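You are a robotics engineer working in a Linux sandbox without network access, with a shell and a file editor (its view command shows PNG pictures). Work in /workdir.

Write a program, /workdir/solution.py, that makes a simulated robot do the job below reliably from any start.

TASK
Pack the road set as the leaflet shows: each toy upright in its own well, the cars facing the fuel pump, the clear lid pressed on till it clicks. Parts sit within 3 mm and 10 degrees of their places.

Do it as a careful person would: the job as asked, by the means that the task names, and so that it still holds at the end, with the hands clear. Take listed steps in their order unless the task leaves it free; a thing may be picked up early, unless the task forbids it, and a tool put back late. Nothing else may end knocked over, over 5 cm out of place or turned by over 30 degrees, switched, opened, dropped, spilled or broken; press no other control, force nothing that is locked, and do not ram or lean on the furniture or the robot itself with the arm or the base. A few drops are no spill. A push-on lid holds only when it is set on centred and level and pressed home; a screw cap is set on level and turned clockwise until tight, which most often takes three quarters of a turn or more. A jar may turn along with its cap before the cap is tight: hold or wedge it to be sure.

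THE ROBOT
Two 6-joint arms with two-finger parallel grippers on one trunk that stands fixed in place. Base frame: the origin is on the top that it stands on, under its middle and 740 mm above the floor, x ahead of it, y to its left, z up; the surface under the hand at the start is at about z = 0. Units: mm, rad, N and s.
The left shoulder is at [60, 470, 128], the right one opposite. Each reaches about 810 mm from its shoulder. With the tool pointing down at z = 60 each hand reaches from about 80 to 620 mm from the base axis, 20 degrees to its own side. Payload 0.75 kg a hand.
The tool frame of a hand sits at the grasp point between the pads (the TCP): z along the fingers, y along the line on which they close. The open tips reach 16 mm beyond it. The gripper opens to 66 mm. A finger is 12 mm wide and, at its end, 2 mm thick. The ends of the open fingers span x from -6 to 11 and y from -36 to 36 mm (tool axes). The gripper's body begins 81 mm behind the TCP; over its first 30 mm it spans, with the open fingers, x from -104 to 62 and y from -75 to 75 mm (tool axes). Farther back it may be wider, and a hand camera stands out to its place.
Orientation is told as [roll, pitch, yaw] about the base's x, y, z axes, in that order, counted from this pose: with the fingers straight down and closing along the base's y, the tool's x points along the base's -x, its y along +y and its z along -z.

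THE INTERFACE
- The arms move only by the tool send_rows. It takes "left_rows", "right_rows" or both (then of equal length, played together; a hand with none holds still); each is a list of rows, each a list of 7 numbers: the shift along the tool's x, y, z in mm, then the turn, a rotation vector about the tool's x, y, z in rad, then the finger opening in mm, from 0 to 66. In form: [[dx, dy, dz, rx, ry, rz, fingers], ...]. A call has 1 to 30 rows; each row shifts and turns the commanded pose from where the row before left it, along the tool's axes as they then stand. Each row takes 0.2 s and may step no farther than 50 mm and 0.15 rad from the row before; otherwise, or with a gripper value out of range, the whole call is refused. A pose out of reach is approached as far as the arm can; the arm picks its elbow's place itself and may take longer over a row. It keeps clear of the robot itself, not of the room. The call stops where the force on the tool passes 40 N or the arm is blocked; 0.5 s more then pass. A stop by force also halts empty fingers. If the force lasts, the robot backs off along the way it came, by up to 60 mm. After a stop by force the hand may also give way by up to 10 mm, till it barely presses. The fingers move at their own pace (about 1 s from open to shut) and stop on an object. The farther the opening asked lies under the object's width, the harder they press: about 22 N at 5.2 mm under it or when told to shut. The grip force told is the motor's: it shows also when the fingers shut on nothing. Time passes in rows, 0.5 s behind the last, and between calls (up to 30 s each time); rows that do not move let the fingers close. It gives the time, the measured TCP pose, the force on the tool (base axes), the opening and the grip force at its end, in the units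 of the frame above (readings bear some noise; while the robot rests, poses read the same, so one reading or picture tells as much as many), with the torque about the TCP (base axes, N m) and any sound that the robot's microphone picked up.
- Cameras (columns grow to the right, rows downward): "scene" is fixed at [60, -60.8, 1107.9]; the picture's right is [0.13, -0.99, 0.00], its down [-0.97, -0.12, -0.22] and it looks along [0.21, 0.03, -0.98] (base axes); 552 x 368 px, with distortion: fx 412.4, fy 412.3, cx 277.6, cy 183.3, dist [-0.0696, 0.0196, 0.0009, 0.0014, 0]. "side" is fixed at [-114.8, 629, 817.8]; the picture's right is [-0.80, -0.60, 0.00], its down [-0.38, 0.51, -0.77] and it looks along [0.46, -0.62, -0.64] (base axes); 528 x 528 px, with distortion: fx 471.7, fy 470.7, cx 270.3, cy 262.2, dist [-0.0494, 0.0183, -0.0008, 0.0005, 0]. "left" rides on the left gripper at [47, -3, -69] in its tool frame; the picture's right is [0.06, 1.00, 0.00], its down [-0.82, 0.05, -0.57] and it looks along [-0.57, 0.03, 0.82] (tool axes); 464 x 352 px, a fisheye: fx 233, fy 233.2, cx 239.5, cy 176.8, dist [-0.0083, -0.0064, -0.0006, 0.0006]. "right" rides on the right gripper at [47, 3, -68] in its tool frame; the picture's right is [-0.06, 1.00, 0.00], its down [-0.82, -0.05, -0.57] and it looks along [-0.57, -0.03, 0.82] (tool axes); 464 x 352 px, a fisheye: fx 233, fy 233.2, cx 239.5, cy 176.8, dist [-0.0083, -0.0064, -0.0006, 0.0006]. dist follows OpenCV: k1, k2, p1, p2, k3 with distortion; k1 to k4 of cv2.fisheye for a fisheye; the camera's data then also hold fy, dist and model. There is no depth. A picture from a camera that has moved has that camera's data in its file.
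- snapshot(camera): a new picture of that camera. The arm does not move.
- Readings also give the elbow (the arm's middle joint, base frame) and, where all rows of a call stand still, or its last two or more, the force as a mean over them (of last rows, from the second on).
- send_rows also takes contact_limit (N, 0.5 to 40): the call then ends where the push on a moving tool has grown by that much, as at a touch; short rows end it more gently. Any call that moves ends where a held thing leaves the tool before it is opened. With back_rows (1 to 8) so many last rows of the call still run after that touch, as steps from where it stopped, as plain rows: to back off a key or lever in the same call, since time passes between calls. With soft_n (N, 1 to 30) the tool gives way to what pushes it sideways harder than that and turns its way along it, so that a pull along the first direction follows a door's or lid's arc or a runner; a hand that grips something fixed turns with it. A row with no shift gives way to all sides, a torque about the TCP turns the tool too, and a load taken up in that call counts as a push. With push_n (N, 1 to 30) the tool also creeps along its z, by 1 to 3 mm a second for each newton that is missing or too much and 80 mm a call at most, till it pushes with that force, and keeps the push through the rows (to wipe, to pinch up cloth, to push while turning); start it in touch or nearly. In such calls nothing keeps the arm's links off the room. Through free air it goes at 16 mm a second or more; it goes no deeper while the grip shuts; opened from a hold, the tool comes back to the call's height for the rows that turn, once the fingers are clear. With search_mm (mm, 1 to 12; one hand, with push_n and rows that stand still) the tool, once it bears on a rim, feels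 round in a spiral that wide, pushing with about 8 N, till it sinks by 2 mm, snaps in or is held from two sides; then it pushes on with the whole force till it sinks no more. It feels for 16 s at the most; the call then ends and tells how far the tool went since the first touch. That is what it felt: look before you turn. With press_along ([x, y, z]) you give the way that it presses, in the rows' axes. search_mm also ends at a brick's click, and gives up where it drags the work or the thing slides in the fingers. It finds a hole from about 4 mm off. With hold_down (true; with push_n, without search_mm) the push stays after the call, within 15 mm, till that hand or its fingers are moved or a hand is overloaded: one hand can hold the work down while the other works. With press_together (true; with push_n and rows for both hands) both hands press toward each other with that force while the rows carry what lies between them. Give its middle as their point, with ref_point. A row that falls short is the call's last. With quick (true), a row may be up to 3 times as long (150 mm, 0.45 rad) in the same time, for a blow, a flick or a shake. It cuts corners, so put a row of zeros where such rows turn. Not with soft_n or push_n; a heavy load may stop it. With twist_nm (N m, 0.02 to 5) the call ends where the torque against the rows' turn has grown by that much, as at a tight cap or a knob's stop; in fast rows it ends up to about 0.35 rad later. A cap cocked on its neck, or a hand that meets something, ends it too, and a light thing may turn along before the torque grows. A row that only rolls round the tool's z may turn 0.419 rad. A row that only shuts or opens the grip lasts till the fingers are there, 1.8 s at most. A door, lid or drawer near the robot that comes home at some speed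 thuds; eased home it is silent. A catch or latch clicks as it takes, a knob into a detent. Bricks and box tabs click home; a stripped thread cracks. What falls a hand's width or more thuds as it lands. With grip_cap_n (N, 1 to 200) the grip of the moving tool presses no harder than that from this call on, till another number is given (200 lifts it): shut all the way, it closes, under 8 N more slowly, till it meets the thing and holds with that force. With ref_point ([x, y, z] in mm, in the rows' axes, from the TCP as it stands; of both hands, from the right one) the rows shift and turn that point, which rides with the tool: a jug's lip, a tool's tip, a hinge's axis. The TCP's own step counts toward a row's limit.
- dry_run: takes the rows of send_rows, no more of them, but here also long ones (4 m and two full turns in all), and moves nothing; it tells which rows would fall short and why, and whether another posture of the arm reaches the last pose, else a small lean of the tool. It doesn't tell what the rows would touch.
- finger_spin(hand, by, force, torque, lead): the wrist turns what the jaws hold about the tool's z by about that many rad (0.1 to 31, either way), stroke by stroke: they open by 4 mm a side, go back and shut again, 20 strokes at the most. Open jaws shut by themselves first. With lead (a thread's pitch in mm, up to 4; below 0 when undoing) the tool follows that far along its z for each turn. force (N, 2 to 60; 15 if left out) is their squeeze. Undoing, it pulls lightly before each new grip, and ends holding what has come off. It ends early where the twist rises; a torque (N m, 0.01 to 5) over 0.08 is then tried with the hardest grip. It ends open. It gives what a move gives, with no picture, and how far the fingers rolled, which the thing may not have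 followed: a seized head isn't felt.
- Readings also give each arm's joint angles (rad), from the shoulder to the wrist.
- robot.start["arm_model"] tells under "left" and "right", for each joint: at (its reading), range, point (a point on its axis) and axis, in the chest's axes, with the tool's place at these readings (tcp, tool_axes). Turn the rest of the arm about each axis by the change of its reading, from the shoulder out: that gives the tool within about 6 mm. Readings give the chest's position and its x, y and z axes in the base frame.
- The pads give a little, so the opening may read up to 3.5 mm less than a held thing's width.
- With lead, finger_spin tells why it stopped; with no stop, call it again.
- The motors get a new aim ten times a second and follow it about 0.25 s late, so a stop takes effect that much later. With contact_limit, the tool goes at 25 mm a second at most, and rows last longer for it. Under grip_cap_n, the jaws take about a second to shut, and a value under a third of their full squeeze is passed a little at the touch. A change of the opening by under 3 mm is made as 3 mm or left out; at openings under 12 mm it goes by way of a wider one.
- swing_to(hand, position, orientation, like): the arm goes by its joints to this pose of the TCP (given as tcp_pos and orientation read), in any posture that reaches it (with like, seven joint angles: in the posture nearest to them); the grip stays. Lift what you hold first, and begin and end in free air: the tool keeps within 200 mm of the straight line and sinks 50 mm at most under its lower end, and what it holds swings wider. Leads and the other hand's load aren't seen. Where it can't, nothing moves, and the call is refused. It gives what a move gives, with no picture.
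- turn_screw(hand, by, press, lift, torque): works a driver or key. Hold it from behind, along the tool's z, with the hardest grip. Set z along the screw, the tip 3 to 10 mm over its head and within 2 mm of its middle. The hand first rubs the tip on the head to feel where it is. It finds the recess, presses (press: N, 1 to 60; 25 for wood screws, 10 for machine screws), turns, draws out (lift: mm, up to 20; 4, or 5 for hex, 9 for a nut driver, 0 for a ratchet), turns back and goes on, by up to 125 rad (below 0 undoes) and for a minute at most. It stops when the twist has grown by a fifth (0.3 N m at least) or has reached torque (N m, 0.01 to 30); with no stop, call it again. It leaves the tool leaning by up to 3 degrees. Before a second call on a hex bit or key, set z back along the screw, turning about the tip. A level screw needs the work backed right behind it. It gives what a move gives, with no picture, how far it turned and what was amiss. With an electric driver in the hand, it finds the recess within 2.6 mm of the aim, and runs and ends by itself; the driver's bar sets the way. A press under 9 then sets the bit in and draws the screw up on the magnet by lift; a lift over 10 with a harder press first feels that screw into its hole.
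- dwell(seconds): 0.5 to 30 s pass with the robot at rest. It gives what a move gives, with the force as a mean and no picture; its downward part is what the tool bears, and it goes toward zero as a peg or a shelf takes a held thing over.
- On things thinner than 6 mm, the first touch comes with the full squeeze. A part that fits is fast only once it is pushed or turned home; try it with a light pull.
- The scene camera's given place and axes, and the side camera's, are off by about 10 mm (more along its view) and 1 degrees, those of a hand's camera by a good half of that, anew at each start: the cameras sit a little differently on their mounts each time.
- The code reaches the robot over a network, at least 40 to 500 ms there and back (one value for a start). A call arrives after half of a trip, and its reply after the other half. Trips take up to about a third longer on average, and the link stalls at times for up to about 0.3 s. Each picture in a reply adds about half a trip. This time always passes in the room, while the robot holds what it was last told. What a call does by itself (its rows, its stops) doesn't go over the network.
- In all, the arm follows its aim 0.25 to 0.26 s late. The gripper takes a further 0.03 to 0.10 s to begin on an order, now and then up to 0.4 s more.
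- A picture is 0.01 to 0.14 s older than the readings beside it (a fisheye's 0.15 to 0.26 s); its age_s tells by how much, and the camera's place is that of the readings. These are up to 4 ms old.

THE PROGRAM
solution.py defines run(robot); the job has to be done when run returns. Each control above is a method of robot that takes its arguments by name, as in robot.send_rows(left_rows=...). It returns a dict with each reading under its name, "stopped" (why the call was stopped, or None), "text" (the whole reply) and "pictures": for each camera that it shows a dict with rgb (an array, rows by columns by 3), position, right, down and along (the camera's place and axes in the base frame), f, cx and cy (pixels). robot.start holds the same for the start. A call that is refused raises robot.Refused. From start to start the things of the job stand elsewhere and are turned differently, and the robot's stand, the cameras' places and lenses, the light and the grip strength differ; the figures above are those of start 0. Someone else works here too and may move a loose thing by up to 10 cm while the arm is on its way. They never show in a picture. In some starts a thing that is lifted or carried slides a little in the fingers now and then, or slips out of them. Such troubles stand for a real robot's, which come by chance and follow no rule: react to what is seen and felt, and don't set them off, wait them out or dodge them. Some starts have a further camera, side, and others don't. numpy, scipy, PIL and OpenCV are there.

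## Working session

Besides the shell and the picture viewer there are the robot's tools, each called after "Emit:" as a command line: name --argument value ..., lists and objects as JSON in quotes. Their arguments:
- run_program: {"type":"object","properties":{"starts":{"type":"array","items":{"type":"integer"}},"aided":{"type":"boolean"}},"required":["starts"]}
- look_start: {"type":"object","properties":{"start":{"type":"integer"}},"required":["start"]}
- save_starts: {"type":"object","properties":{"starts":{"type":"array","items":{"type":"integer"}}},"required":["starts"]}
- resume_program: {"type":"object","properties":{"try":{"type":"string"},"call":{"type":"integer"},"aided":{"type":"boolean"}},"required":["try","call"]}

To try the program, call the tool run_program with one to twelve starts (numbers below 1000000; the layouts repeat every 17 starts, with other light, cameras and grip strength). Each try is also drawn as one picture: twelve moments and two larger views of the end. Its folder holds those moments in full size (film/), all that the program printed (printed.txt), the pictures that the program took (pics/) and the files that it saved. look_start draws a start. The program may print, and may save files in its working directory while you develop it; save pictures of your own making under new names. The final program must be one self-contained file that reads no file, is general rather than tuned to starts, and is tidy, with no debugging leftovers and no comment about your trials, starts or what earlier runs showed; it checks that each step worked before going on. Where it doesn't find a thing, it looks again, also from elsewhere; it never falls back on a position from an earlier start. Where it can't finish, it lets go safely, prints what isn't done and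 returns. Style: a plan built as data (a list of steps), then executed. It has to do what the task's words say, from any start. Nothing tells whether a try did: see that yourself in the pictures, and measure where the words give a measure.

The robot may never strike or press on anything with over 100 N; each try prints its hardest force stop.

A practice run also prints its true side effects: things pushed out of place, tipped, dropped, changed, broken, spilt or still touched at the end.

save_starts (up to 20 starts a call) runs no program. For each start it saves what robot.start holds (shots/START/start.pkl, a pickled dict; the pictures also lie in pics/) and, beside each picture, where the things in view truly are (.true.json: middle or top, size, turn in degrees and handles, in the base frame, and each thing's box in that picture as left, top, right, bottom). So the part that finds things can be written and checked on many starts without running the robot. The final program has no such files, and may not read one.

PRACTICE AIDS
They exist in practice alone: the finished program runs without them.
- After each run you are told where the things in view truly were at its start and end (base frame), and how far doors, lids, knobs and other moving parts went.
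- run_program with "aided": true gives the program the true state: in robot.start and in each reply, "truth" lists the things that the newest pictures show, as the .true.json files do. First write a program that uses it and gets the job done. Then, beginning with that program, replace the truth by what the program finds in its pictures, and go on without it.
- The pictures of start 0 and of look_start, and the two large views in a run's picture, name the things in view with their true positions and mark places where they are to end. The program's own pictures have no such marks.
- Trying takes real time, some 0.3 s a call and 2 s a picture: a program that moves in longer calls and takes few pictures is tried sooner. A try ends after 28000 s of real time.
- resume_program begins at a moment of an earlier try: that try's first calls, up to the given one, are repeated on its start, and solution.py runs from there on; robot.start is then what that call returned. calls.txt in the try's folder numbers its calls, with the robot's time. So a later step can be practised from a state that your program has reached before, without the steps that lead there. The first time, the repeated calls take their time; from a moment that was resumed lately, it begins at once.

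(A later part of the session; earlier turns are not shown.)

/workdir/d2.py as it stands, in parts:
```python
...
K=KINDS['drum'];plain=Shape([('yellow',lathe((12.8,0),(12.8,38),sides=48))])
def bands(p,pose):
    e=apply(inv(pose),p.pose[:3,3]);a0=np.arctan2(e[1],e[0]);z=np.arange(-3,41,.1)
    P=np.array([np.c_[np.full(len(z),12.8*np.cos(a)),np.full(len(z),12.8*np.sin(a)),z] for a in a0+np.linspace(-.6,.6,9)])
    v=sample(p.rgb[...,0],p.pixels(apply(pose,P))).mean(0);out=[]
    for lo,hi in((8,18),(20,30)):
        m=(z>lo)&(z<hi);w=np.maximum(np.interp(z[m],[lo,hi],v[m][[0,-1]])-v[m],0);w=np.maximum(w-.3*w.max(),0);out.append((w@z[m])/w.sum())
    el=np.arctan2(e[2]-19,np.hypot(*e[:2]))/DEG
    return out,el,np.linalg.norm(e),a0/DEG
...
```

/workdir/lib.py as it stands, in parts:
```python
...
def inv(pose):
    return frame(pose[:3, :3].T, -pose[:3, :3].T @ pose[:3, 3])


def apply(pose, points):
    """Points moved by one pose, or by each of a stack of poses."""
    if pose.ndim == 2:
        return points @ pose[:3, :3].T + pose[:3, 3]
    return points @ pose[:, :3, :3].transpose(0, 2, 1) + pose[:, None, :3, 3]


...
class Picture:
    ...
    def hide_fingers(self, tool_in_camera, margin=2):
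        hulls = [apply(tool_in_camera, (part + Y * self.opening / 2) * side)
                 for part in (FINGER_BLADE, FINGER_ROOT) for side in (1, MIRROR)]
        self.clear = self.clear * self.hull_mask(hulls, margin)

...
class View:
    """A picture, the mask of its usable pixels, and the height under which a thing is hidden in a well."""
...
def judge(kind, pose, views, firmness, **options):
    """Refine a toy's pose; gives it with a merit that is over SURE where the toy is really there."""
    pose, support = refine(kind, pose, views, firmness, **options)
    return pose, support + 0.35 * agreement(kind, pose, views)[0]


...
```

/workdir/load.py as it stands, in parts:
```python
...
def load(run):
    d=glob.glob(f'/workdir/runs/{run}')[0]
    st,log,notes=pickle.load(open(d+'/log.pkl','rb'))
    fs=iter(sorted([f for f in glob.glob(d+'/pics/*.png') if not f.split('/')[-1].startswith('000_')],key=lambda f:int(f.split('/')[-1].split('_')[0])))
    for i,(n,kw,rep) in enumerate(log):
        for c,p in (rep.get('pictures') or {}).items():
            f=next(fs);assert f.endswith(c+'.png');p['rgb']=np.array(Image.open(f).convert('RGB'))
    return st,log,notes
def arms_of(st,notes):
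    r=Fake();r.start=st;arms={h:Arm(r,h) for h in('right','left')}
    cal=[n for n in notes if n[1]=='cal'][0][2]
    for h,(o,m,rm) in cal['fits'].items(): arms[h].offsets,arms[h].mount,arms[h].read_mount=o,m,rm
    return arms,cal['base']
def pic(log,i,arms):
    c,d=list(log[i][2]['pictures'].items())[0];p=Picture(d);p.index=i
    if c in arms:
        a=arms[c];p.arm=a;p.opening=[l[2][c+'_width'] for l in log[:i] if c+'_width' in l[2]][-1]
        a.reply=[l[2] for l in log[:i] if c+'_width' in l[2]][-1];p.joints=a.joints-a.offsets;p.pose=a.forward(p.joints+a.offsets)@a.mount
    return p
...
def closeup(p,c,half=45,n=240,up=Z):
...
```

```bash
cd /workdir && cat src/50_world.py src/55_search.py
```

```text
# ---------------------------------------------------------------- the surroundings, free space and paths

def solid(*parts):
    return Shape([("grey", part) for part in parts], spacing=4)


TABLE = solid(box(1600, 1600, -60, 0))
MAT_SHAPE = Shape([("mat", box(320, 842, 0, MAT_TOP))], spacing=8)
LEAFLET_SHEET = Shape([("white", prism([(0, 0), (141, 264), (144, 262), (3, 0)], 420))], spacing=6)
LEAFLET_STAND = solid(prism([(0, 0), (141, 264), (170, 264), (170, 0)], 426))
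POT = Shape([("white", lathe((40, 0), (50, 78))), ("green", lathe((26, 78), (28, 120), (10, 135), sides=6))], spacing=3)
PLANT = solid(lathe((42, 0), (53, 78), (48, 150), sides=12), lathe((42, 150), (42, 240), sides=8))
MAST = solid(lathe((58, 0), (58, 90), sides=10), lathe((31, 0), (31, 700), sides=8))
ARM_FOOT = solid(lathe((108, 0), (108, 45), (70, 100), (70, 190), sides=10))
UNEXPLORED = solid(box(600, 1200, 0, 115, 300), box(300, 1200, 0, 300, 670))
FLANGE_TOP = -4.6
BASE_BLOCK = solid(box(280, 170, -9, 0), box(290, 180, MAT_TOP - BASE_TOP, FLANGE_TOP),
                   *(box(282, 4, -9, 5.4, y=y) for y in (-84, 84)), *(box(4, 172, -9, 5.4, x=x) for x in (-139, 139)))
LID_HEIGHT = 61.5
HANDLE = Shape([("blue", box(90, 12.5, LID_HEIGHT, LID_HEIGHT + 19.5, bevel=1.2))])
LID = solid(box(290, 180, 0, LID_HEIGHT), *HANDLE.parts)

FINGER_SKIN = solid(FINGER_BLADE, FINGER_ROOT).skin(6.5)
BODY_SKIN = solid(box(60, 152, -113, -79), box(28, 26, -88, -58, 50), box(74, 92, -235, -111),
                  prism([(-108, -100), (-72, -88), (-25, -98), (-25, -152), (-102, -152)], 56)).skin(15)
LINK_RADIUS = 42.0


def finger_points(opening):
    finger = FINGER_SKIN + Y * opening / 2
    return np.vstack([finger, finger * MIRROR])


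def hand_points(opening):
    return np.vstack([finger_points(opening), BODY_SKIN])


def distances(points, things, far):
    """Each point's distance from the things, up to far."""
    flat = points.reshape(-1, 3)
    free = np.full(len(flat), float(far))
    columns = np.ascontiguousarray(flat.T)
    for thing in things:
        corners = apply(thing.pose, thing.shape.corners)
        near = np.flatnonzero(columns[2] < corners[:, 2].max() + far)
        for axis in (1, 0):
            values = columns[axis, near]
            near = near[(values > corners[:, axis].min() - far) & (values < corners[:, axis].max() + far)]
        if len(near):
            free[near] = np.minimum(free[near], thing.shape.distances(apply(inv(thing.pose), flat[near])).min(1))
    return free.reshape(points.shape[:-1])


def clearance(arm, q, points, things, far=20.0):
    """For a stack of joint positions, the least room that the forearm and the tool's points have."""
    elbow, wrist, tool, _ = arm.links(q)
    forearm = wrist[:, None] + (elbow - wrist)[:, None] * np.linspace(0, 1, 7)[:, None]
    return np.minimum(distances(apply(tool, points), things, far).min(1),
                      distances(forearm, things, far + LINK_RADIUS).min(1) - LINK_RADIUS)


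def route(arm, goal, points, things):
    """Joint positions that lead from where the arm is to the goal with room to spare."""
    def tight(path):
        steps = np.vstack([np.linspace(a, b, 2 + int((abs(b - a) * [30, 30, 25, 14, 14, 9]).max()))
                           for a, b in zip(path, path[1:])])
        return clearance(arm, steps, points, things).min() < needed

    start = arm.goal
    needed = min(16, clearance(arm, np.array([start, goal]), points, things).min() - 2)
    detours = [[]] + [[(start + goal) / 2 + [0, -lift, 0, 0, 0, 0]] for lift in (0.04, 0.1)]
    for rise in (25, 55, 100):
        detours.append([arm.inverse(shift(Z * rise) @ arm.forward(q)) for q in (start, goal)])
    random = np.random.default_rng(0)
    for spread in np.linspace(0.15, 0.7, 200):
        detours.append([start + (goal - start) * part + random.normal(0, spread, 6) * [0.6, 0.5, 0.5, 0.3, 0.5, 1]
                        - [0, 0.1, 0, 0, 0, 0] for part in ((0.5,) if spread < 0.4 else (0.2, 0.8))])
    for detour in detours:
        if all(arm.room(q) > 0 for q in detour) and not tight([start, *detour, goal]):
            return [*detour, goal]
    raise Trouble(f"there is no free path for the {arm.name} arm")


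class World:
    """What is known to stand on the table."""

    def __init__(self, arms):
        self.table = Thing("table", TABLE, np.eye(4))
        self.fixtures = [Thing("mast", MAST, np.eye(4))]
        self.fixtures += [Thing("arm foot", ARM_FOOT, shift(arm.shoulder * [1, 1, 0])) for arm in arms]
        self.unexplored = Thing("unexplored space", UNEXPLORED, np.eye(4))
        self.toys = []
        self.base = self.lid = self.mat = None

    @property
    def floors(self):
        return [thing for thing in (self.table, self.mat, self.base) if thing]

    def obstacles(self, *without):
        return [thing for thing in self.fixtures + self.toys + [self.lid, self.unexplored] if thing and thing not in without]

    def floor_levels(self, points):
        """The height of the table, the mat or the base's top under each point."""
        levels = np.zeros(len(points))
        for thing, level in ((self.mat, MAT_TOP), (self.base, BASE_TOP)):
            if thing:
                levels[(abs(apply(inv(thing.pose), points)[:, :2]) < thing.shape.corners[:, :2].max(0)).all(1)] = level
        return levels

    def has_room_for(self, toy):
        """Whether a toy could really be where it seems to be."""
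        floor = self.floor_levels(toy.centre[None])[0]
        lowest = apply(toy.pose, toy.shape.corners)[:, 2].min()
        apart = all(np.linalg.norm(toy.centre - other.centre) > 15 for other in self.toys)
        return apart and -WELL_DEPTH - 5 < lowest - floor < 25 and lowest > -5

    def well_under(self, toy):
        """The free well of its kind in which a toy sits, if any."""
        for well in WELLS:
            if well.toy == toy.name and all(other.well is not well for other in self.toys):
                miss = min((difference(self.base.pose @ well.seat @ turn, toy.pose) for turn in toy.shape.alike),
                           key=lambda miss: np.linalg.norm(miss[3:]))
                if np.linalg.norm(miss[:3]) < 3.5 and np.linalg.norm(miss[3:5 if toy.name == "drum" else 6]) < 9 * DEG:
                    return well
        return None

    def move_base(self, pose):
        self.base.pose = level_base(pose)
        for toy in self.toys:
            if toy.well:
                toy.pose = self.base.pose @ toy.well.seat

    def missing(self):
        """The names of the toys whose place is not known, in the order in which to look for them."""
        known = [toy.name for toy in self.toys]
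        return [name for name in KINDS for _ in range(sum(well.toy == name for well in WELLS) - known.count(name))]


# ---------------------------------------------------------------- finding things in pictures

FREE = np.array([0.1, 0.1, 0.1, 3, 3, 3])
LEVEL = np.array([0.1, 0.1, 2, 300, 300, 3])
ON_TABLE = np.array([0.01, 0.01, 50, 1e4, 1e4, 3])
SURE = 0.34


def table_grid(xs, ys, zs):
    return np.stack(np.meshgrid(xs, ys, zs, indexing="ij"), -1).reshape(-1, 3).astype(np.float32)


def climb(shape, poses, views, spread, chains=(96, 32, 12, 6, 3, 2, 1)):
    """Improve poses on the colour score by random steps, dropping the worse ones as it goes.

    spread: the first steps' size along and about the base frame's axes."""
    random = np.random.default_rng(0)
    poses = np.array(poses)
    for done, count in enumerate(chains):
        poses = poses[:count if done else None]
        steps = random.normal(size=(len(poses), max(int(160 / len(poses) ** 0.65), 3), 6)) * spread * 0.72 ** done
        steps[:, 0] = 0
        turns = Rotation.from_rotvec(steps[..., 3:].reshape(-1, 3)).as_matrix().reshape(steps.shape[:2] + (3, 3))
        turns = turns @ poses[:, None, :3, :3]
        trials = frames(turns, apply(poses, shape.centre[None]) + steps[..., :3] - turns @ shape.centre)
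        scores = shape.score(trials.reshape(-1, 4, 4), views)[0].reshape(len(poses), -1)
        poses = trials[np.arange(len(poses)), scores.argmax(1)][np.argsort(-scores.max(1))]
    return poses[0]


def refine(shape, pose, views, firmness, reaches=(4, 3, 2, 2), expected=None, axes=None):
    """Fit a pose to the outline in the views; gives it with the share of the outline that was found.

    firmness: how it is held to the expected pose along and about the axes (pixels per mm and rad);
    these are the base frame's, at the shape's centre, unless others are given."""
    expected = pose if expected is None else expected
    axes = shift(apply(expected, shape.centre)) if axes is None else axes

    def prior(trial):
        return difference(axes, trial @ inv(expected) @ axes) * firmness

    for reach in reaches:
        matches = [shape.match(view, pose, reach) for view in views]
        pose = align(pose, matches, max(reach / 4, 0.5), prior)
    support = np.concatenate([m.weights / (1 + m.misses(pose) ** 2) for m in matches])
    return pose, support.sum() / (len(support) + 12)


def agreement(shape, pose, views):
    """How well the colours in the views fit (-1 to 1), and how many whole views of the shape they amount to."""
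    (confirmed,), (visible,) = shape.score(pose[None], views)
    return confirmed / (visible + 20), visible / (np.linalg.norm(shape.surface[1], axis=1).sum() / 4)


def shown(toy, view):
    """The share of a toy that a view could show, if the view is close enough."""
    close = np.linalg.norm(toy.centre - view.picture.pose[:3, 3]) < 300
    return close * sample(view.mask, view.picture.pixels(apply(toy.pose, toy.shape.cover))).mean()


def without_things(picture, things, margin=1):
    """The picture's usable pixels, less those that show the things."""
    to_camera = inv(picture.pose)
    return picture.clear * picture.hull_mask([apply(to_camera @ t.pose, part) for t in things for part in t.shape.parts], margin)


def views_of(world, kind, point, pictures, itself=None, count=5):
    """The pictures that show a toy's place best, each masked where other things hide it or look like it."""
    around = point + sphere_points(20) * kind.radius * 0.7
    on_base = world.floor_levels(point[None])[0] == BASE_TOP
    others = [thing for thing in world.fixtures + world.toys + [world.base] * (not on_base) if thing is not itself]
    ranked = []
    for picture in pictures:
        eye, pixels = picture.pose[:3, 3], picture.pixels(around)
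        if sample(picture.clear, pixels).mean() > 0.2:
            distance = np.linalg.norm(point - eye)
            hiding = [thing for thing in others if thing.shape.colour == kind.colour
                      or np.linalg.norm(apply(thing.pose, thing.shape.corners).mean(0) - eye) < distance]
            view = View(picture, without_things(picture, hiding), BASE_TOP + 0.5 if on_base else -np.inf)
            ranked.append((sample(view.mask, pixels).mean() / distance, view))
    ranked.sort(key=lambda entry: -entry[0])
    return [view for worth, view in ranked[:count] if worth > 0.25 * ranked[0][0]]


def colour_peaks(colour, pictures, things, grid, count):
    """The grid points at which the pictures agree best on a colour, apart from the known things."""
    votes, weights = np.zeros((2, len(grid)))
    for picture in pictures:
        mask = without_things(picture, things, 2)
        layers = cv2.blur(np.dstack([picture.evidence[..., colour] * mask + mask, mask]), (3, 3))
        seen = apply(inv(picture.pose).astype(np.float32), grid)
        found = sample(layers, picture.project(seen)).T * np.minimum(200 / np.linalg.norm(seen, axis=1), 1) ** 2
        votes, weights = votes + found[0], weights + found[1]
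    votes = votes / (weights + 0.6)
    found = []
    while len(found) < count and votes.max() > 0.3:
        point = grid[votes.argmax()].astype(float)
        votes[np.linalg.norm(grid - point, axis=1) < 24] = 0
        if distances(point[None], things, 5)[0] > 0:
            found.append(point)
    return found


def judge(kind, pose, views, firmness, **options):
    """Refine a toy's pose; gives it with a merit that is over SURE where the toy is really there."""
    pose, support = refine(kind, pose, views, firmness, **options)
    return pose, support + 0.35 * agreement(kind, pose, views)[0]


def place_toy(world, kind, point, views):
    """The best pose for a toy near a point, level on a floor or leaning, and its merit."""
    floors = set(world.floor_levels(point + sphere_points(12) * 25))
    floors |= {BASE_TOP - WELL_DEPTH} if BASE_TOP in floors else set()
    found = []
    for number, rest in enumerate(kind.rests):
        yaws = np.arange(0, 2 * np.pi / (1 if number else kind.turns) - 0.01, 20 * DEG)
        seeds = [frame(Z * yaw, [*point[:2], floor]) @ rest for floor in floors for yaw in yaws]
        found.append(judge(kind, climb(kind, seeds, views, [8, 8, 0, 0, 0, 0.2], (40, 12, 5, 2, 1, 1)), views, LEVEL))
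    level = max(found, key=lambda fit: fit[1])
    turns = Rotation.random(50, random_state=0).as_matrix()
    seeds = [level[0]] * 10 + list(frames(turns, point - turns @ kind.centre))
    leaning = judge(kind, climb(kind, seeds, views, [5, 5, 5, 0.25, 0.25, 0.25]), views, FREE)
    return leaning if leaning[1] > level[1] + 0.06 else level


def find_toys(world, pictures, grid, ignored=()):
    """Add to the world those of the missing toys that the pictures show, apart from the ignored things."""
    for name in world.missing():
        kind, best, best_merit = KINDS[name], None, SURE
        for point in colour_peaks(kind.colour, pictures, [*world.fixtures, *world.toys, *ignored], grid, 5):
            views = views_of(world, kind, point, pictures)
            if views and best_merit < SURE + 0.16:
                pose, merit = place_toy(world, kind, point, views)
                toy = Thing(name, kind, pose)
                if merit > best_merit and world.has_room_for(toy) and agreement(kind, pose, views)[1] > 1.2:
                    best, best_merit = toy, merit
        if best:
            best.merit = best_merit  #DEV
            world.toys.append(best)


def footprint_match(pictures, world, bulk, grid):
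    """The grid point at which a thing's footprint best fits where no picture shows the table's wood."""
    cell = grid[0, 1, 1] - grid[0, 0, 1]
    wood, looks = np.moveaxis(sum(sample(np.dstack([(p.evidence[..., WOOD] > -0.5) * p.clear, p.clear]), p.pixels(grid))
                                  for p in pictures), 2, 0)
    hidden = (1 - 2 * np.minimum(wood / np.maximum(0.3 * looks, 0.5), 1)) * np.minimum(looks, 1)
    hidden[distances(grid + 4 * Z, world.fixtures + world.floors[1:], 20) < 8] = 0
    span = np.ceil(abs(bulk.corners[:, :2]).max(0) / cell).astype(int) + 5
    around = table_grid(*(np.arange(-n, n + 1) * cell for n in span), [4]).reshape(*(2 * span + 1), 3)
    inside = (bulk.distances(around).min(2) < 0).astype(np.uint8)
    border = cv2.morphologyEx(inside, cv2.MORPH_GRADIENT, np.ones((9, 9)))
    match = cv2.filter2D(hidden, -1, border * (2.0 * inside - 1), borderType=cv2.BORDER_CONSTANT)
    return grid.reshape(-1, 3)[match.argmax()]


def find_scenery(world, pictures):
    """Find the mat, the leaflet and the plant; tells whether all of them showed."""
    def fit(looks, place):
        views = [View(picture, without_things(picture, world.fixtures + [world.base])) for picture in pictures]
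        pose = climb(looks, [shift(place)] * 6, views, [20, 20, 0, 0, 0, 0]) if looks is POT else shift(place)
        pose, support = refine(looks, pose, views, ON_TABLE, (8, 6, 4, 3, 2))
        supports.append(support)
        return pose

    supports = []
    grid = table_grid(range(40, 760, 4), range(-640, 640, 4), [0]).reshape(180, 320, 3)
    world.mat = Thing("mat", MAT_SHAPE, fit(MAT_SHAPE, footprint_match(pictures, world, MAT_SHAPE, grid)))
    behind = grid[grid[:, 0, 0] > world.mat.pose[0, 3] + 140]
    leaflet = fit(LEAFLET_SHEET, footprint_match(pictures, world, LEAFLET_STAND, behind))
    world.fixtures.append(Thing("leaflet", LEAFLET_STAND, leaflet))
    for leaves in colour_peaks(GREEN, pictures, world.fixtures, behind.reshape(-1, 3) + np.float32([0, 0, 110]), 1):
        world.fixtures.append(Thing("plant", PLANT, fit(POT, leaves * [1, 1, 0])))
    return len(supports) == 3 and min(supports) > 0.25


def find_lid(pictures, things, grid):
    """The pose of the lid where it stands on the mat, from its handle; None if it does not show."""
    views = [View(picture, picture.clear) for picture in pictures]
    for point in colour_peaks(HANDLE.colour, pictures, things, grid, 3):
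        seeds = [frame(Z * yaw, [*point[:2], MAT_TOP]) for yaw in np.arange(0, np.pi, 10 * DEG)]
        pose, support = refine(HANDLE, climb(HANDLE, seeds, views, [15, 15, 0, 0, 0, 0.1]), views, LEVEL, (6, 4, 3, 2, 2))
        if support > SURE:
            return pose
    return None
```

```bash
cd /workdir && cat src/60_planner.py src/90_main.py dev.py build.sh e7.py load.py
```

```text
# ---------------------------------------------------------------- choosing grasps and transfers

CONTACT = np.array([3.5, 0, 14.0])
STEEPEST = 66 * DEG
PICK_GAP, RELEASE_GAP = 12.0, 8.0
TRANSFER_COST = 3.0


@cache
def grasps_of(kind):
    """The tool's poses in the toy's frame with which the fingertips can pinch it, their widths and demerits."""
    poses, widths, demerits = [], [], []
    for (point, axis, width, demerit), side, pitch in itertools.product(kind.pinches, (1, -1), np.arange(0, 360, 7.5) * DEG):
        y = axis * side
        z = np.cross(y, Z) * np.sin(pitch) - Z * np.cos(pitch)
        pose = frame(np.c_[np.cross(y, z), y, z], point) @ shift(-CONTACT)
        if kind.distances(apply(pose, finger_points(width + 4))).min() > 0:
            poses.append(pose), widths.append(width), demerits.append(demerit)
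    return np.array(poses), np.array(widths), np.array(demerits)


def finger_sweep(opening, ups):
    """The fingers' points in the tool's frame on their way straight down, for each direction of up."""
    rises = np.array([0, 9, 19, 30])[:, None, None] * ups[:, None, None]
    return (finger_points(min(opening, OPEN)) + rises).reshape(len(ups), -1, 3)


def hand_costs(world, arm, tools, width, gap, toy):
    """How awkward each tool pose is for taking or leaving a toy; infinite where it cannot be done."""
    costs = np.full(len(tools), np.inf)
    q = arm.inverse(tools)
    room = np.minimum(arm.room(q), arm.room(arm.inverse(shift(Z * 55) @ tools)) + 0.04)
    chosen = np.flatnonzero(room > 0.06)
    if len(chosen):
        tools, q = tools[chosen], q[chosen]
        fingers = apply(tools, finger_sweep(width + gap, tools[:, 2, :3]))
        others = world.obstacles(toy)
        beside = np.minimum(distances(fingers, others, 12).min(1), clearance(arm, q, BODY_SKIN, others + world.floors, 15) - 3)
        below = distances(fingers[:, :2 * len(FINGER_SKIN)], world.floors, 8).min(1)
        tilt = np.arccos(np.clip(-tools[:, 2, 2], -1, 1))
        cost = (tilt / 0.7) ** 2 + (0.1 / room[chosen]) ** 2 + (4 / beside) ** 2 + (2 / below) ** 2
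        costs[chosen] = np.where((beside > 1.8) & (below > 0.9), cost, np.inf)
    return costs


def stance_costs(world, arm, toy, poses, gap):
    """For toy poses that differ only in place and yaw: each grasp's cost, and the look-alike pose that it is best for."""
    kind = toy.shape
    grasps, widths, _ = grasps_of(kind)
    alike = poses[:, None] @ kind.alike
    tools = alike[:, :, None] @ grasps
    costs = np.full(tools.shape[:3], np.inf)
    for width in set(widths):
        turns, numbers = np.nonzero((tools[0, :, :, 2, 2] < -np.cos(STEEPEST)) & (abs(tools[0, :, :, 2, 1]) < 0.6) & (widths == width))
        if len(turns):
            sweep = apply(grasps[numbers], finger_sweep(width + gap, tools[0, turns, numbers, 2, :3]))
            free = np.array([kind.distances(points).min() > 1 for points in sweep])
            turns, numbers = turns[free], numbers[free]
            for i in range(len(poses)):
                costs[i, turns, numbers] = hand_costs(world, arm, tools[i, turns, numbers], width, gap, toy)
    return costs.min(1), alike[np.arange(len(poses))[:, None], costs.argmin(1)]


def free_spots(world, toy):
    """Level places with room around them: two that both arms reach, and one in easy reach of each arm."""
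    grid = table_grid(range(100, 440, 10), range(-420, 250, 10), [0]).astype(float)
    rings = [world.floor_levels(grid + np.array([np.cos(a), np.sin(a), 0]) * (toy.shape.radius + 4)) for a in np.arange(8) * np.pi / 4]
    grid[:, 2] = rings[0]
    room = distances(grid + 12 * Z, world.obstacles(toy) + [world.base], 90)
    room[np.ptp(rings, axis=0) > 0] = 0
    spots = []
    for zone in (abs(grid[:, 1]) < 90, abs(grid[:, 1]) < 130, (grid[:, 1] < -150) & (grid[:, 0] > 220), grid[:, 1] > 130):
        best = np.argmax(room * zone - 0.03 * np.hypot(grid[:, 0] - 260, grid[:, 1] + 100))
        if room[best] * zone[best] > toy.shape.radius + 4:
            spots.append(grid[best])
            room[np.linalg.norm(grid - grid[best], axis=1) < 60] = 0
    return spots[:3]


def staging_poses(world, toy, rest):
    turns = toy.shape.turns if rest is toy.shape.rests[0] else 1
    yaws = np.arange(0, 2 * np.pi / turns - 0.01, 30 * DEG)
    return np.array([frame(Z * yaw, spot) @ rest for spot in free_spots(world, toy) for yaw in yaws])


@dataclass
class Transfer:
    """One pick and place: the arm takes the toy (posed as source) by the grasp and leaves it posed as target."""
    toy: Thing
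    arm: Arm
    grasp: np.ndarray
    width: float
    source: np.ndarray
    target: np.ndarray
    well: Well
    cost: float


def plan_transfer(world, arms, toy, well, rests):
    """The first transfer of the cheapest way into the well; on the way the toy may be set down in the given rests."""
    grasps, widths, demerits = grasps_of(toy.shape)
    groups = [(toy.pose[None], PICK_GAP, 0), ((world.base.pose @ well.seat)[None], RELEASE_GAP, 0)]
    groups += [(staging_poses(world, toy, rest), PICK_GAP, 2 * (number > 0)) for number, rest in enumerate(rests)]
    groups = [group for group in groups if len(group[0])]
    stances = [[stance_costs(world, arm, toy, poses, gap) for poses, gap, _ in groups] for arm in arms]
    costs, poses = (np.array([np.concatenate([stance[i] for stance in row]) for row in stances]) for i in (0, 1))
    costs[:, 1] *= 2
    extra = np.concatenate([[demerit] * len(group) for group, _, demerit in groups])
    to_go = np.full(len(extra), np.inf)
    to_go[1] = 0
    for _ in range(4):
        onward = (costs + (to_go + extra)[:, None])[:, 1:]
        totals = TRANSFER_COST + demerits + costs + onward.min(1, keepdims=True)
        to_go = totals.min((0, 2))
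        to_go[1] = 0
    arm, grasp = np.unravel_index(totals[:, 0].argmin(), totals[:, 0].shape)
    target = 1 + onward[arm, :, grasp].argmin()
    return Transfer(toy, arms[arm], grasps[grasp], widths[grasp], poses[arm, 0, grasp], poses[arm, target, grasp],
                    well if target == 1 else None, to_go[0])


def best_transfer(world, arms, toys, well):
    """The best next transfer among toys of one kind; it tries set-downs only where the direct way is awkward."""
    rests = toys[0].shape.rests
    for allowed, good_enough in (([], 8), (rests[:1], 16), (rests, np.inf)):
        best = min((plan_transfer(world, arms, toy, well, allowed) for toy in toys), key=lambda transfer: transfer.cost)
        if best.cost < good_enough:
            return best
    return None


def best_set_down(world, arm):
    """The best pose in which the arm can leave its toy on the table with the grip that it has."""
    toy, found = arm.held, []
    for number, rest in enumerate(toy.shape.rests):
        poses = (staging_poses(world, toy, rest).reshape(-1, 1, 4, 4) @ toy.shape.alike).reshape(-1, 4, 4)
        tools = poses @ inv(arm.grip)
        costs = hand_costs(world, arm, tools, arm.width, PICK_GAP, toy) + 5 * (number > 0) + 9 * tools[:, 2, 1] ** 2
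        found += zip(costs, poses)
    cost, pose = min(found, key=lambda entry: entry[0], default=(np.inf, None))
    if np.isinf(cost):
        raise Trouble(f"there is no room to set the {toy.name} down")
    return pose


# A toy enters its well tipped toward one corner, slides into that corner and is stood up there.
# Each row: mm toward the corner, mm across, the corner's depth under the rim, the share of the tilt.
ENTRY = np.array([(-3, 0, -12, 1), (-3, 0, -1, 1), (-3, 1.2, 1.5, 1), (-2.5, -1.5, 3, 1), (-1, 1.5, 3.5, 1), (0.5, -1.2, 4, 1),
                  (2, 0, 4, 1), (2, 0, 4.5, 0.5), (2, 0, 5, 0), (1.2, 1.2, 6, 0), (0.8, -1.2, 7.5, 0), (0, 0, 8.5, 0)])
ENTRY_RISE = 5.8


def entry_paths(well, tilt):
    """For each corner (or side of a round well), the toy's poses in the base's frame on its way in."""
    half = np.array([well.length, well.width or well.length, 1]) / 2
    wheels = 2.0 * well.toy.endswith("car")
    for angle in np.arange(45, 405, 90 if well.width else 45) * DEG:
        way = np.array([np.cos(angle), np.sin(angle), 0])
        lead = np.sign(way) if well.width else way
        turn = np.cross(Z, lead * (ENTRY_RISE + wheels * Y + 1.2 * (not well.width)) / (2 * half)) * tilt
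        yield np.array([shift(well.x, well.y, 0) @ shift(lead * along + np.cross(Z, way) * across)
                        @ turned(shift(-Z * (depth + wheels * (depth > 0))), turn * share, lead * half)
                        for along, across, depth, share in ENTRY])


def best_entries(world, arm, well, turn):
    """The ways into the well that the arm and the neighbours allow, the roomiest first."""
    toy, found = arm.held, []
    hand = hand_points(arm.width)
    load = np.vstack([hand, apply(arm.grip, toy.shape.cover)])
    for tilt in (1, 0.6, 0):
        for path in entry_paths(well, tilt):
            tools = world.base.pose @ path @ turn @ inv(arm.grip)
            q = arm.inverse(np.vstack([[shift(Z * height) @ tools[0] for height in (30, 15)], tools]))
            room = arm.room(q).min()
            beside = min(clearance(arm, q, load, world.obstacles(toy), 10).min(), clearance(arm, q, hand, world.floors, 10).min() + 2)
            if room > -0.02 and beside > 1:
                found.append(((4 / beside) ** 2 + (0.08 / (room + 0.06)) ** 2 + 4 * (1 - tilt), path @ turn))
    if not found:
        raise Trouble(f"there is no way into the well for the {toy.name}")
    return [path for _, path in sorted(found, key=lambda entry: entry[0])]


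# ---------------------------------------------------------------- the plan

@dataclass
class Step:
    """A step of the plan: the Packer's method that does it, how often to try, and whether the rest depends on it."""
    title: str
    action: callable
    arguments: tuple = ()
    tries: int = 4
    essential: bool = True


def make_plan():
    plan = [Step("clear the view", Packer.clear_the_view), Step("calibrate on the base", Packer.calibrate),
            Step("survey the table", Packer.survey)]
    plan += [Step(f"pack toy {number + 1} of the leaflet's step {step + 1}", Packer.pack_next, (wells, number), 6, essential=False)
             for step, wells in enumerate(LEAFLET) for number in range(len(wells))]
    return plan


def attempt(packer, step):
    """Do a step, recovering from trouble between tries; tells whether it worked."""
    for number in range(step.tries):
        try:
            if number:
                packer.recover()
            step.action(packer, *step.arguments)
            return True
        except (Trouble, packer.robot.Refused) as trouble:
            print(f"{step.title}: {trouble}")
            note("trouble", text=str(trouble))  #DEV
    return False


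def run(robot):
    packer = Packer(robot)
    plan = make_plan()
    for number, step in enumerate(plan):
        if not attempt(packer, step):
            print("Not done:", step.title)
            attempt(packer, Step("recover", Packer.recover, tries=1))
            if step.essential:
                break
    for arm in packer.arms:
        packer.park(arm)


# ------------------------------------------------ development harness
import pickle, time, traceback


class Logged:
    def __init__(self, robot):
        self.robot, self.start, self.Refused, self.log = robot, robot.start, robot.Refused, []
        self.notes = []

    def __getattr__(self, name):
        f = getattr(self.robot, name)

        def call(**kw):
            rep = f(**kw)
            slim = dict(rep)
            if rep.get("pictures"):
                slim["pictures"] = {c: {k: v for k, v in p.items() if k != "rgb"} for c, p in rep["pictures"].items()}
            self.log.append((name, kw, slim))
            return rep
        return call

    def note(self, tag, **data):
        self.notes.append((len(self.log), tag, data))

    def save(self):
        pickle.dump((self.start, self.log, self.notes), open("log.pkl", "wb"))


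ROBOT = None


def note(tag, **data):
    if ROBOT: ROBOT.note(tag, **data)


def dump(world):
    return dict(toys=[(t.name, t.pose, WELLS.index(t.well) if t.well else None) for t in world.toys], fixtures=[(t.name, t.pose) for t in world.fixtures],
                mat=world.mat and world.mat.pose, lid=world.lid and world.lid.pose, base=world.base.pose)


main = run


def experiment(robot):
    main(robot)


def run(robot):
    np.set_printoptions(suppress=True, linewidth=200, precision=2)
    global ROBOT
    robot = ROBOT = Logged(robot)
    try:
        experiment(robot)
    except Exception:
        print(traceback.format_exc()[-900:])
    finally:
        robot.save()
#!/bin/bash
# usage: build.sh out.py [extra files]; concatenates src/*.py
out=$1; shift; cat /workdir/src/[0-9]*.py "$@" > $out


def experiment(robot):
    p = Packer(robot)
    p.clear_the_view(); p.calibrate(); p.survey()
    arm = p.arms[0]
    for toy in p.world.toys:
        if toy.name != "drum": continue
        for yaw, ro, dist in itertools.product(range(0, 360, 45), (-35, -15, 30), (125,)):
            tool = tool_pose([0, 0, 0], yaw * DEG, ro * DEG)
            cam = tool @ arm.mount
            tool[:3, 3] = toy.centre - cam[:3, 3] - unit(cam[:3, 2] - 0.1 * cam[:3, 1]) * (dist if ro < 0 else 140)
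            q = arm.inverse(tool)
            if arm.room(q) < 0.05 or clearance(arm, q[None], hand_points(OPEN), p.world.obstacles() + p.world.floors)[0] < 8: continue
            try:
                p.look_from(arm, tool); note("drum", pose=toy.pose)
            except Trouble as t: print(t)
    p.park(arm)
from lib import *
import pickle,glob
from PIL import Image
np.set_printoptions(suppress=True,linewidth=170,precision=2)
class Fake: pass
def load(run):
    d=glob.glob(f'/workdir/runs/{run}')[0]
    st,log,notes=pickle.load(open(d+'/log.pkl','rb'))
    fs=iter(sorted([f for f in glob.glob(d+'/pics/*.png') if not f.split('/')[-1].startswith('000_')],key=lambda f:int(f.split('/')[-1].split('_')[0])))
    for i,(n,kw,rep) in enumerate(log):
        for c,p in (rep.get('pictures') or {}).items():
            f=next(fs);assert f.endswith(c+'.png');p['rgb']=np.array(Image.open(f).convert('RGB'))
    return st,log,notes
def arms_of(st,notes):
    r=Fake();r.start=st;arms={h:Arm(r,h) for h in('right','left')}
    cal=[n for n in notes if n[1]=='cal'][0][2]
    for h,(o,m,rm) in cal['fits'].items(): arms[h].offsets,arms[h].mount,arms[h].read_mount=o,m,rm
    return arms,cal['base']
def pic(log,i,arms):
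    c,d=list(log[i][2]['pictures'].items())[0];p=Picture(d);p.index=i
    if c in arms:
        a=arms[c];p.arm=a;p.opening=[l[2][c+'_width'] for l in log[:i] if c+'_width' in l[2]][-1]
        a.reply=[l[2] for l in log[:i] if c+'_width' in l[2]][-1];p.joints=a.joints-a.offsets;p.pose=a.forward(p.joints+a.offsets)@a.mount
    return p
def bgr(p): return np.clip(p.rgb[...,::-1],0,255).astype(np.uint8).copy()
def closeup(p,c,half=45,n=240,up=Z):
    "virtual pinhole view centred on world point c"
    z=unit(c-p.pose[:3,3]);x=unit(np.cross(z,up));y=np.cross(z,x)
    g=np.linspace(-half,half,n);P=c+g[None,:,None]*x+g[:,None,None]*y
    im=cv2.remap(bgr(p),p.pixels(P).astype(np.float32),None,cv2.INTER_CUBIC)
    def proj(W):
        d=W-p.pose[:3,3];s=np.linalg.norm(c-p.pose[:3,3])/(d@z)
        return (np.stack([d@x*s,d@y*s],-1)+half)*(n-1)/2/half
    return im,proj
```

```bash
cd /workdir && cat d2.py d3.py h1.py h2.py su.py; ls runs/010_start3 runs/010_start3/pics | head -80
```

```text
from load import *
import sys
K=KINDS['drum'];plain=Shape([('yellow',lathe((12.8,0),(12.8,38),sides=48))])
def bands(p,pose):
    e=apply(inv(pose),p.pose[:3,3]);a0=np.arctan2(e[1],e[0]);z=np.arange(-3,41,.1)
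    P=np.array([np.c_[np.full(len(z),12.8*np.cos(a)),np.full(len(z),12.8*np.sin(a)),z] for a in a0+np.linspace(-.6,.6,9)])
    v=sample(p.rgb[...,0],p.pixels(apply(pose,P))).mean(0);out=[]
    for lo,hi in((8,18),(20,30)):
        m=(z>lo)&(z<hi);w=np.maximum(np.interp(z[m],[lo,hi],v[m][[0,-1]])-v[m],0);w=np.maximum(w-.3*w.max(),0);out.append((w@z[m])/w.sum())
    el=np.arctan2(e[2]-19,np.hypot(*e[:2]))/DEG
    return out,el,np.linalg.norm(e),a0/DEG
for run in sys.argv[1:]:
    st,log,notes=load(run);arms,base=arms_of(st,notes);cal=[n for n in notes if n[1]=='cal'][0]
    for a,w in zip(arms.values(),cal[2]['white']): a.white=w
    sv=[n for n in notes if n[1]=='survey'][0]
    for name,pose,_ in sv[2]['world']['toys']:
        if name!='drum': continue
        c=apply(pose,K.centre);print(run,c,'tilt',round(np.arccos(pose[2,2])/DEG),'axis',pose[:3,2])
        T=[t for l in log[:sv[0]] for t in l[2].get('truth') or [] if 'drum' in t['name'] and np.linalg.norm(t['centre']-c)<15];print('  truth',T[0]['yaw'],T[0]['tilt']) if T else 0
        for i in range(cal[0],len(log)):
            if log[i][0]!='snapshot' or log[i][1]['camera']=='scene': continue
            p=pic(log,i,arms);p.white=p.arm.white
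            if np.linalg.norm(c-p.pose[:3,3])>200: continue
            p.hide_fingers(inv(p.arm.mount))
            if sample(p.clear,p.pixels(c+sphere_points(30)*24)).mean()<1: continue
            q,m=judge(plain,pose,[View(p,p.clear)],np.array([.3,.3,.3,200,200,200]))
            if m<.6: continue
            (z1,z2),el,dist,az=bands(p,q)
            if abs(el)<55: print(f'   {i} m{m:.2f} z {z1:.1f} {z2:.1f} mid {(z1+z2)/2:.2f} el {el:.0f} d {dist:.0f}')
from load import *
import sys
exec(open('d2.py').read().split('for run in')[0].split('import sys')[1])
ims=[]
for run in sys.argv[1:]:
    st,log,notes=load(run);arms,base=arms_of(st,notes);cal=[n for n in notes if n[1]=='cal'][0]
    for a,w in zip(arms.values(),cal[2]['white']): a.white=w
    for i,t,d in notes:
        if t in('track','held') and d['name']=='drum' and log[i-1][0]=='snapshot' and d.get('views',1)==1 and not d.get('packed'):
            p=pic(log,i-1,arms);p.white=p.arm.white;p.hide_fingers(inv(p.arm.mount));c=apply(d['pose'],K.centre)
            if np.linalg.norm(c-p.pose[:3,3])>200: continue
            q,m=judge(plain,d['pose'],[View(p,p.clear)],np.array([.3,.3,.3,100,100,100]))
            (z1,z2),el,dist,az=bands(p,q)
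            T=min([t for t in log[i-1][2]['truth'] if 'drum' in t['name']],key=lambda t:np.linalg.norm(t['centre']-c))
            if abs(el)<50:
                print(run,i,t,f'm{m:.2f} z {z1:.1f} {z2:.1f} mid {(z1+z2)/2:.2f} el {el:.0f} d {dist:.0f}',q[:3,2],T['tilt'],T['yaw'])
                im,proj=closeup(p,c,28,300,up=q[:3,2]);cv2.putText(im,str(i),(4,14),0,.5,(0,0,255));ims.append(im)
while len(ims)%4: ims.append(ims[0]*0)
cv2.imwrite('v/d.png',np.vstack([np.hstack(ims[i:i+4]) for i in range(0,min(len(ims),12),4)]))
from load import *
import sys
def held_cases(run):
    st,log,notes=load(run);arms,base=arms_of(st,notes)
    return st,log,notes,arms
def overlay(p,kind,pose,base,half=50,n=330):
    c=apply(pose,kind.centre)-Z*6
    im,proj=closeup(p,c,half,n,up=-p.pose[:3,1] )
    pts=kind.outline(apply(inv(pose),p.pose[:3,3]))[0]
    for x,y in proj(apply(pose,pts)): cv2.circle(im,(int(x*16),int(y*16)),10,(0,255,0),-1,cv2.LINE_AA,4)
    if base is not None:
        for x,y in proj(apply(base,RIM_POINTS)):
            if abs(x)<1e3 and abs(y)<1e3: cv2.circle(im,(int(x*16),int(y*16)),10,(255,0,255),-1,cv2.LINE_AA,4)
    return im
if __name__=='__main__':
    st,log,notes,arms=held_cases(sys.argv[1]);ims=[]
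    for want in map(int,sys.argv[2:]):
        d=[d for i,t,d in notes if i==want and t=='held'][0];b=[d for i,t,d in notes if i==want and t=='base']
        p=pic(log,want-1,arms);im=overlay(p,KINDS[d['name']],d['pose'],b[0]['pose'] if b else None)
        cv2.putText(im,f"{want} m{d['merit']:.2f}",(4,14),0,0.5,(0,0,255),1);ims.append(im)
    while len(ims)%4: ims.append(ims[0]*0)
    cv2.imwrite('v/h.png',np.vstack([np.hstack(ims[i:i+4]) for i in range(0,len(ims),4)]))
from load import *
import sys
# raw pictures (upscaled) at log indices with all known overlays: h2.py RUN i j k ...
st,log,notes=load(sys.argv[1]);arms,base=arms_of(st,notes);ims=[];S=1.4
for want in map(int,sys.argv[2:]):
    k=max(i for i in range(want) if log[i][0]=='snapshot')
    p=pic(log,k,arms);im=cv2.resize(bgr(p),None,fx=S,fy=S,interpolation=cv2.INTER_CUBIC)
    def dots(P,c):
        for x,y in (p.pixels(P)+.5)*S-.5:
            if abs(x)<2e3 and abs(y)<2e3: cv2.circle(im,(int(x*16),int(y*16)),9,c,-1,cv2.LINE_AA,4)
    for i,t,d in notes:
        if i==k+1 and t in('held','track'):
            kind=KINDS[d['name']];dots(apply(d['pose'],kind.outline(apply(inv(d['pose']),p.pose[:3,3]))[0]),(0,255,0))
        if i==k+1 and t=='base': dots(apply(d['pose'],RIM_POINTS),(255,0,255))
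    cv2.putText(im,str(k+1),(4,18),0,0.6,(0,0,255),2);ims.append(im[30:-30,70:-70])
n=3 if len(ims)!=4 else 2
while len(ims)%n: ims.append(ims[0]*0)
cv2.imwrite('v/h.png',np.vstack([np.hstack(ims[i:i+n]) for i in range(0,len(ims),n)]))
from lib import *
import pickle,sys,glob
np.set_printoptions(suppress=True,linewidth=250,formatter={'float':lambda x:f'{x:.1f}'})
def d6(v): return '['+' '.join(f'{x:.1f}' for x in v[:3])+'|'+' '.join(f'{x/DEG:.0f}' for x in v[3:])+']'
for run in sorted(glob.glob('runs/'+sys.argv[1])):
    st,log,notes=pickle.load(open(run+'/log.pkl','rb'));print('\n'+run,end='');m=''
    for i,tag,d in notes:
        if tag=='plan': print(f"\n{i} {d['name'][:7]} {d['arm'][0]} ro{-np.arcsin(d['tool'][2,0])/DEG:.0f}{'' if d['well'] else ' STAGE'}",end='')
        elif tag=='held': m='/'.join(f'{x:.2f}' for x in d['merits'])
        elif tag=='seat': print(f" {d6(d['off'])}",end='')
        elif tag=='released': print(' IN',end='')
        elif tag=='track' and d['packed'] and d['views']==1 and i!=last: print(f" m{d['merit']:.2f}",end='');last=i
        elif tag=='trouble': print(f"\n   {i} !! {d['text'][:70]}",end='')
        if tag=='cal': last=0
print()
runs/010_start3:
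calls.txt
film
film.png
log.pkl
pics
printed.txt
solution.py

runs/010_start3/pics:
000_left.json
000_left.png
000_right.json
000_right.png
000_scene.json
000_scene.png
000_side.json
000_side.png
009_scene.json
009_scene.png
011_right.json
011_right.png
014_right.json
014_right.png
017_right.json
017_right.png
019_right.json
019_right.png
022_right.json
022_right.png
024_right.json
024_right.png
030_left.json
030_left.png
033_left.json
033_left.png
036_left.json
036_left.png
038_left.json
038_left.png
041_left.json
041_left.png
043_left.json
043_left.png
047_scene.json
047_scene.png
049_right.json
049_right.png
052_right.json
052_right.png
055_right.json
055_right.png
057_right.json
057_right.png
060_right.json
060_right.png
062_right.json
062_right.png
065_right.json
065_right.png
067_right.json
067_right.png
070_right.json
070_right.png
074_left.json
074_left.png
077_left.json
077_left.png
079_left.json
079_left.png
082_left.json
082_left.png
084_left.json
084_left.png
089_right.json
089_right.png
094_right.json
094_right.png
099_right.json
099_right.png
```

```bash
cd /workdir && cat > d4.py <<'EOF'
from load import *
import sys
exec(open('d2.py').read().split('for run in')[0].split('import sys')[1])
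run=sys.argv[1]
st,log,notes=load(run);arms,base=arms_of(st,notes);cal=[n for n in notes if n[1]=='cal'][0]
for a,w in zip(arms.values(),cal[2]['white']): a.white=w
ims=[]
for i,t,d in notes:
    if t!='drum': continue
    p=pic(log,i-1,arms);p.white=p.arm.white;p.hide_fingers(inv(p.arm.mount));c=apply(d['pose'],K.centre)
    q,m=judge(plain,d['pose'],[View(p,p.clear)],np.array([.3,.3,.3,100,100,100]))
    (z1,z2),el,dist,az=bands(p,q)
    T=min([t for t in log[i-1][2]['truth'] if 'drum' in t['name']],key=lambda t:np.linalg.norm(t['centre']-c))
    print(i,f'm{m:.2f} z {z1:.1f} {z2:.1f} mid {(z1+z2)/2:.2f} el {el:.0f} d {dist:.0f}',q[:3,2],T['centre'],T['tilt'],T['yaw'])
    im,proj=closeup(p,c,28,240,up=q[:3,2] if abs(el)<70 else Z);cv2.putText(im,f'{i} el{el:.0f}',(4,14),0,.5,(0,0,255));ims.append(im)
while len(ims)%6: ims.append(ims[0]*0)
cv2.imwrite('v/d.png',np.vstack([np.hstack(ims[i:i+6]) for i in range(0,min(len(ims),30),6)]))
print(T)
EOF
./build.sh lib.py dev.py; OMP_NUM_THREADS=1 python d4.py '010_start3'
```

```text
69 m0.81 z 13.1 26.4 mid 19.79 el -36 d 133 [0.   1.   0.01] [494.0, -454.0, 13.0] 90 0.0
73 m0.73 z 14.2 27.1 mid 20.62 el -59 d 126 [0.   1.   0.01] [494.0, -454.0, 13.0] 90 0.0
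77 m0.77 z 12.3 25.5 mid 18.89 el 4 d 127 [0. 1. 0.] [494.0, -454.0, 13.0] 90 0.0
81 m0.76 z 12.6 25.8 mid 19.21 el -12 d 120 [ 0.01  1.   -0.  ] [494.0, -454.0, 13.0] 90 0.0
85 m0.66 z 13.5 26.6 mid 20.09 el -39 d 130 [0.   1.   0.01] [494.0, -454.0, 13.0] 90 0.0
90 m0.80 z 12.6 25.7 mid 19.17 el -6 d 126 [0. 1. 0.] [494.0, -454.0, 13.0] 90 0.0
94 m0.70 z 12.4 25.6 mid 18.99 el 10 d 131 [0.01 1.   0.  ] [494.0, -454.0, 13.0] 90 0.0
98 m0.85 z 12.6 25.8 mid 19.22 el -6 d 125 [0. 1. 0.] [494.0, -454.0, 13.0] 90 0.0
102 m0.82 z 12.2 25.4 mid 18.81 el 15 d 133 [0.01 1.   0.  ] [494.0, -454.0, 13.0] 90 0.0
106 m0.88 z 12.5 25.7 mid 19.09 el -2 d 126 [0. 1. 0.] [494.0, -454.0, 13.0] 90 0.0
110 m0.83 z 12.3 25.6 mid 18.92 el 12 d 131 [0. 1. 0.] [494.0, -454.0, 13.0] 90 0.0
{'name': 'toy drum', 'centre': [494.0, -454.0, 13.0], 'size': [26.0, 26.0, 38.0], 'yaw': 0.0, 'tilt': 90, 'foot_top_z': [-5.0, 31.0]}
```

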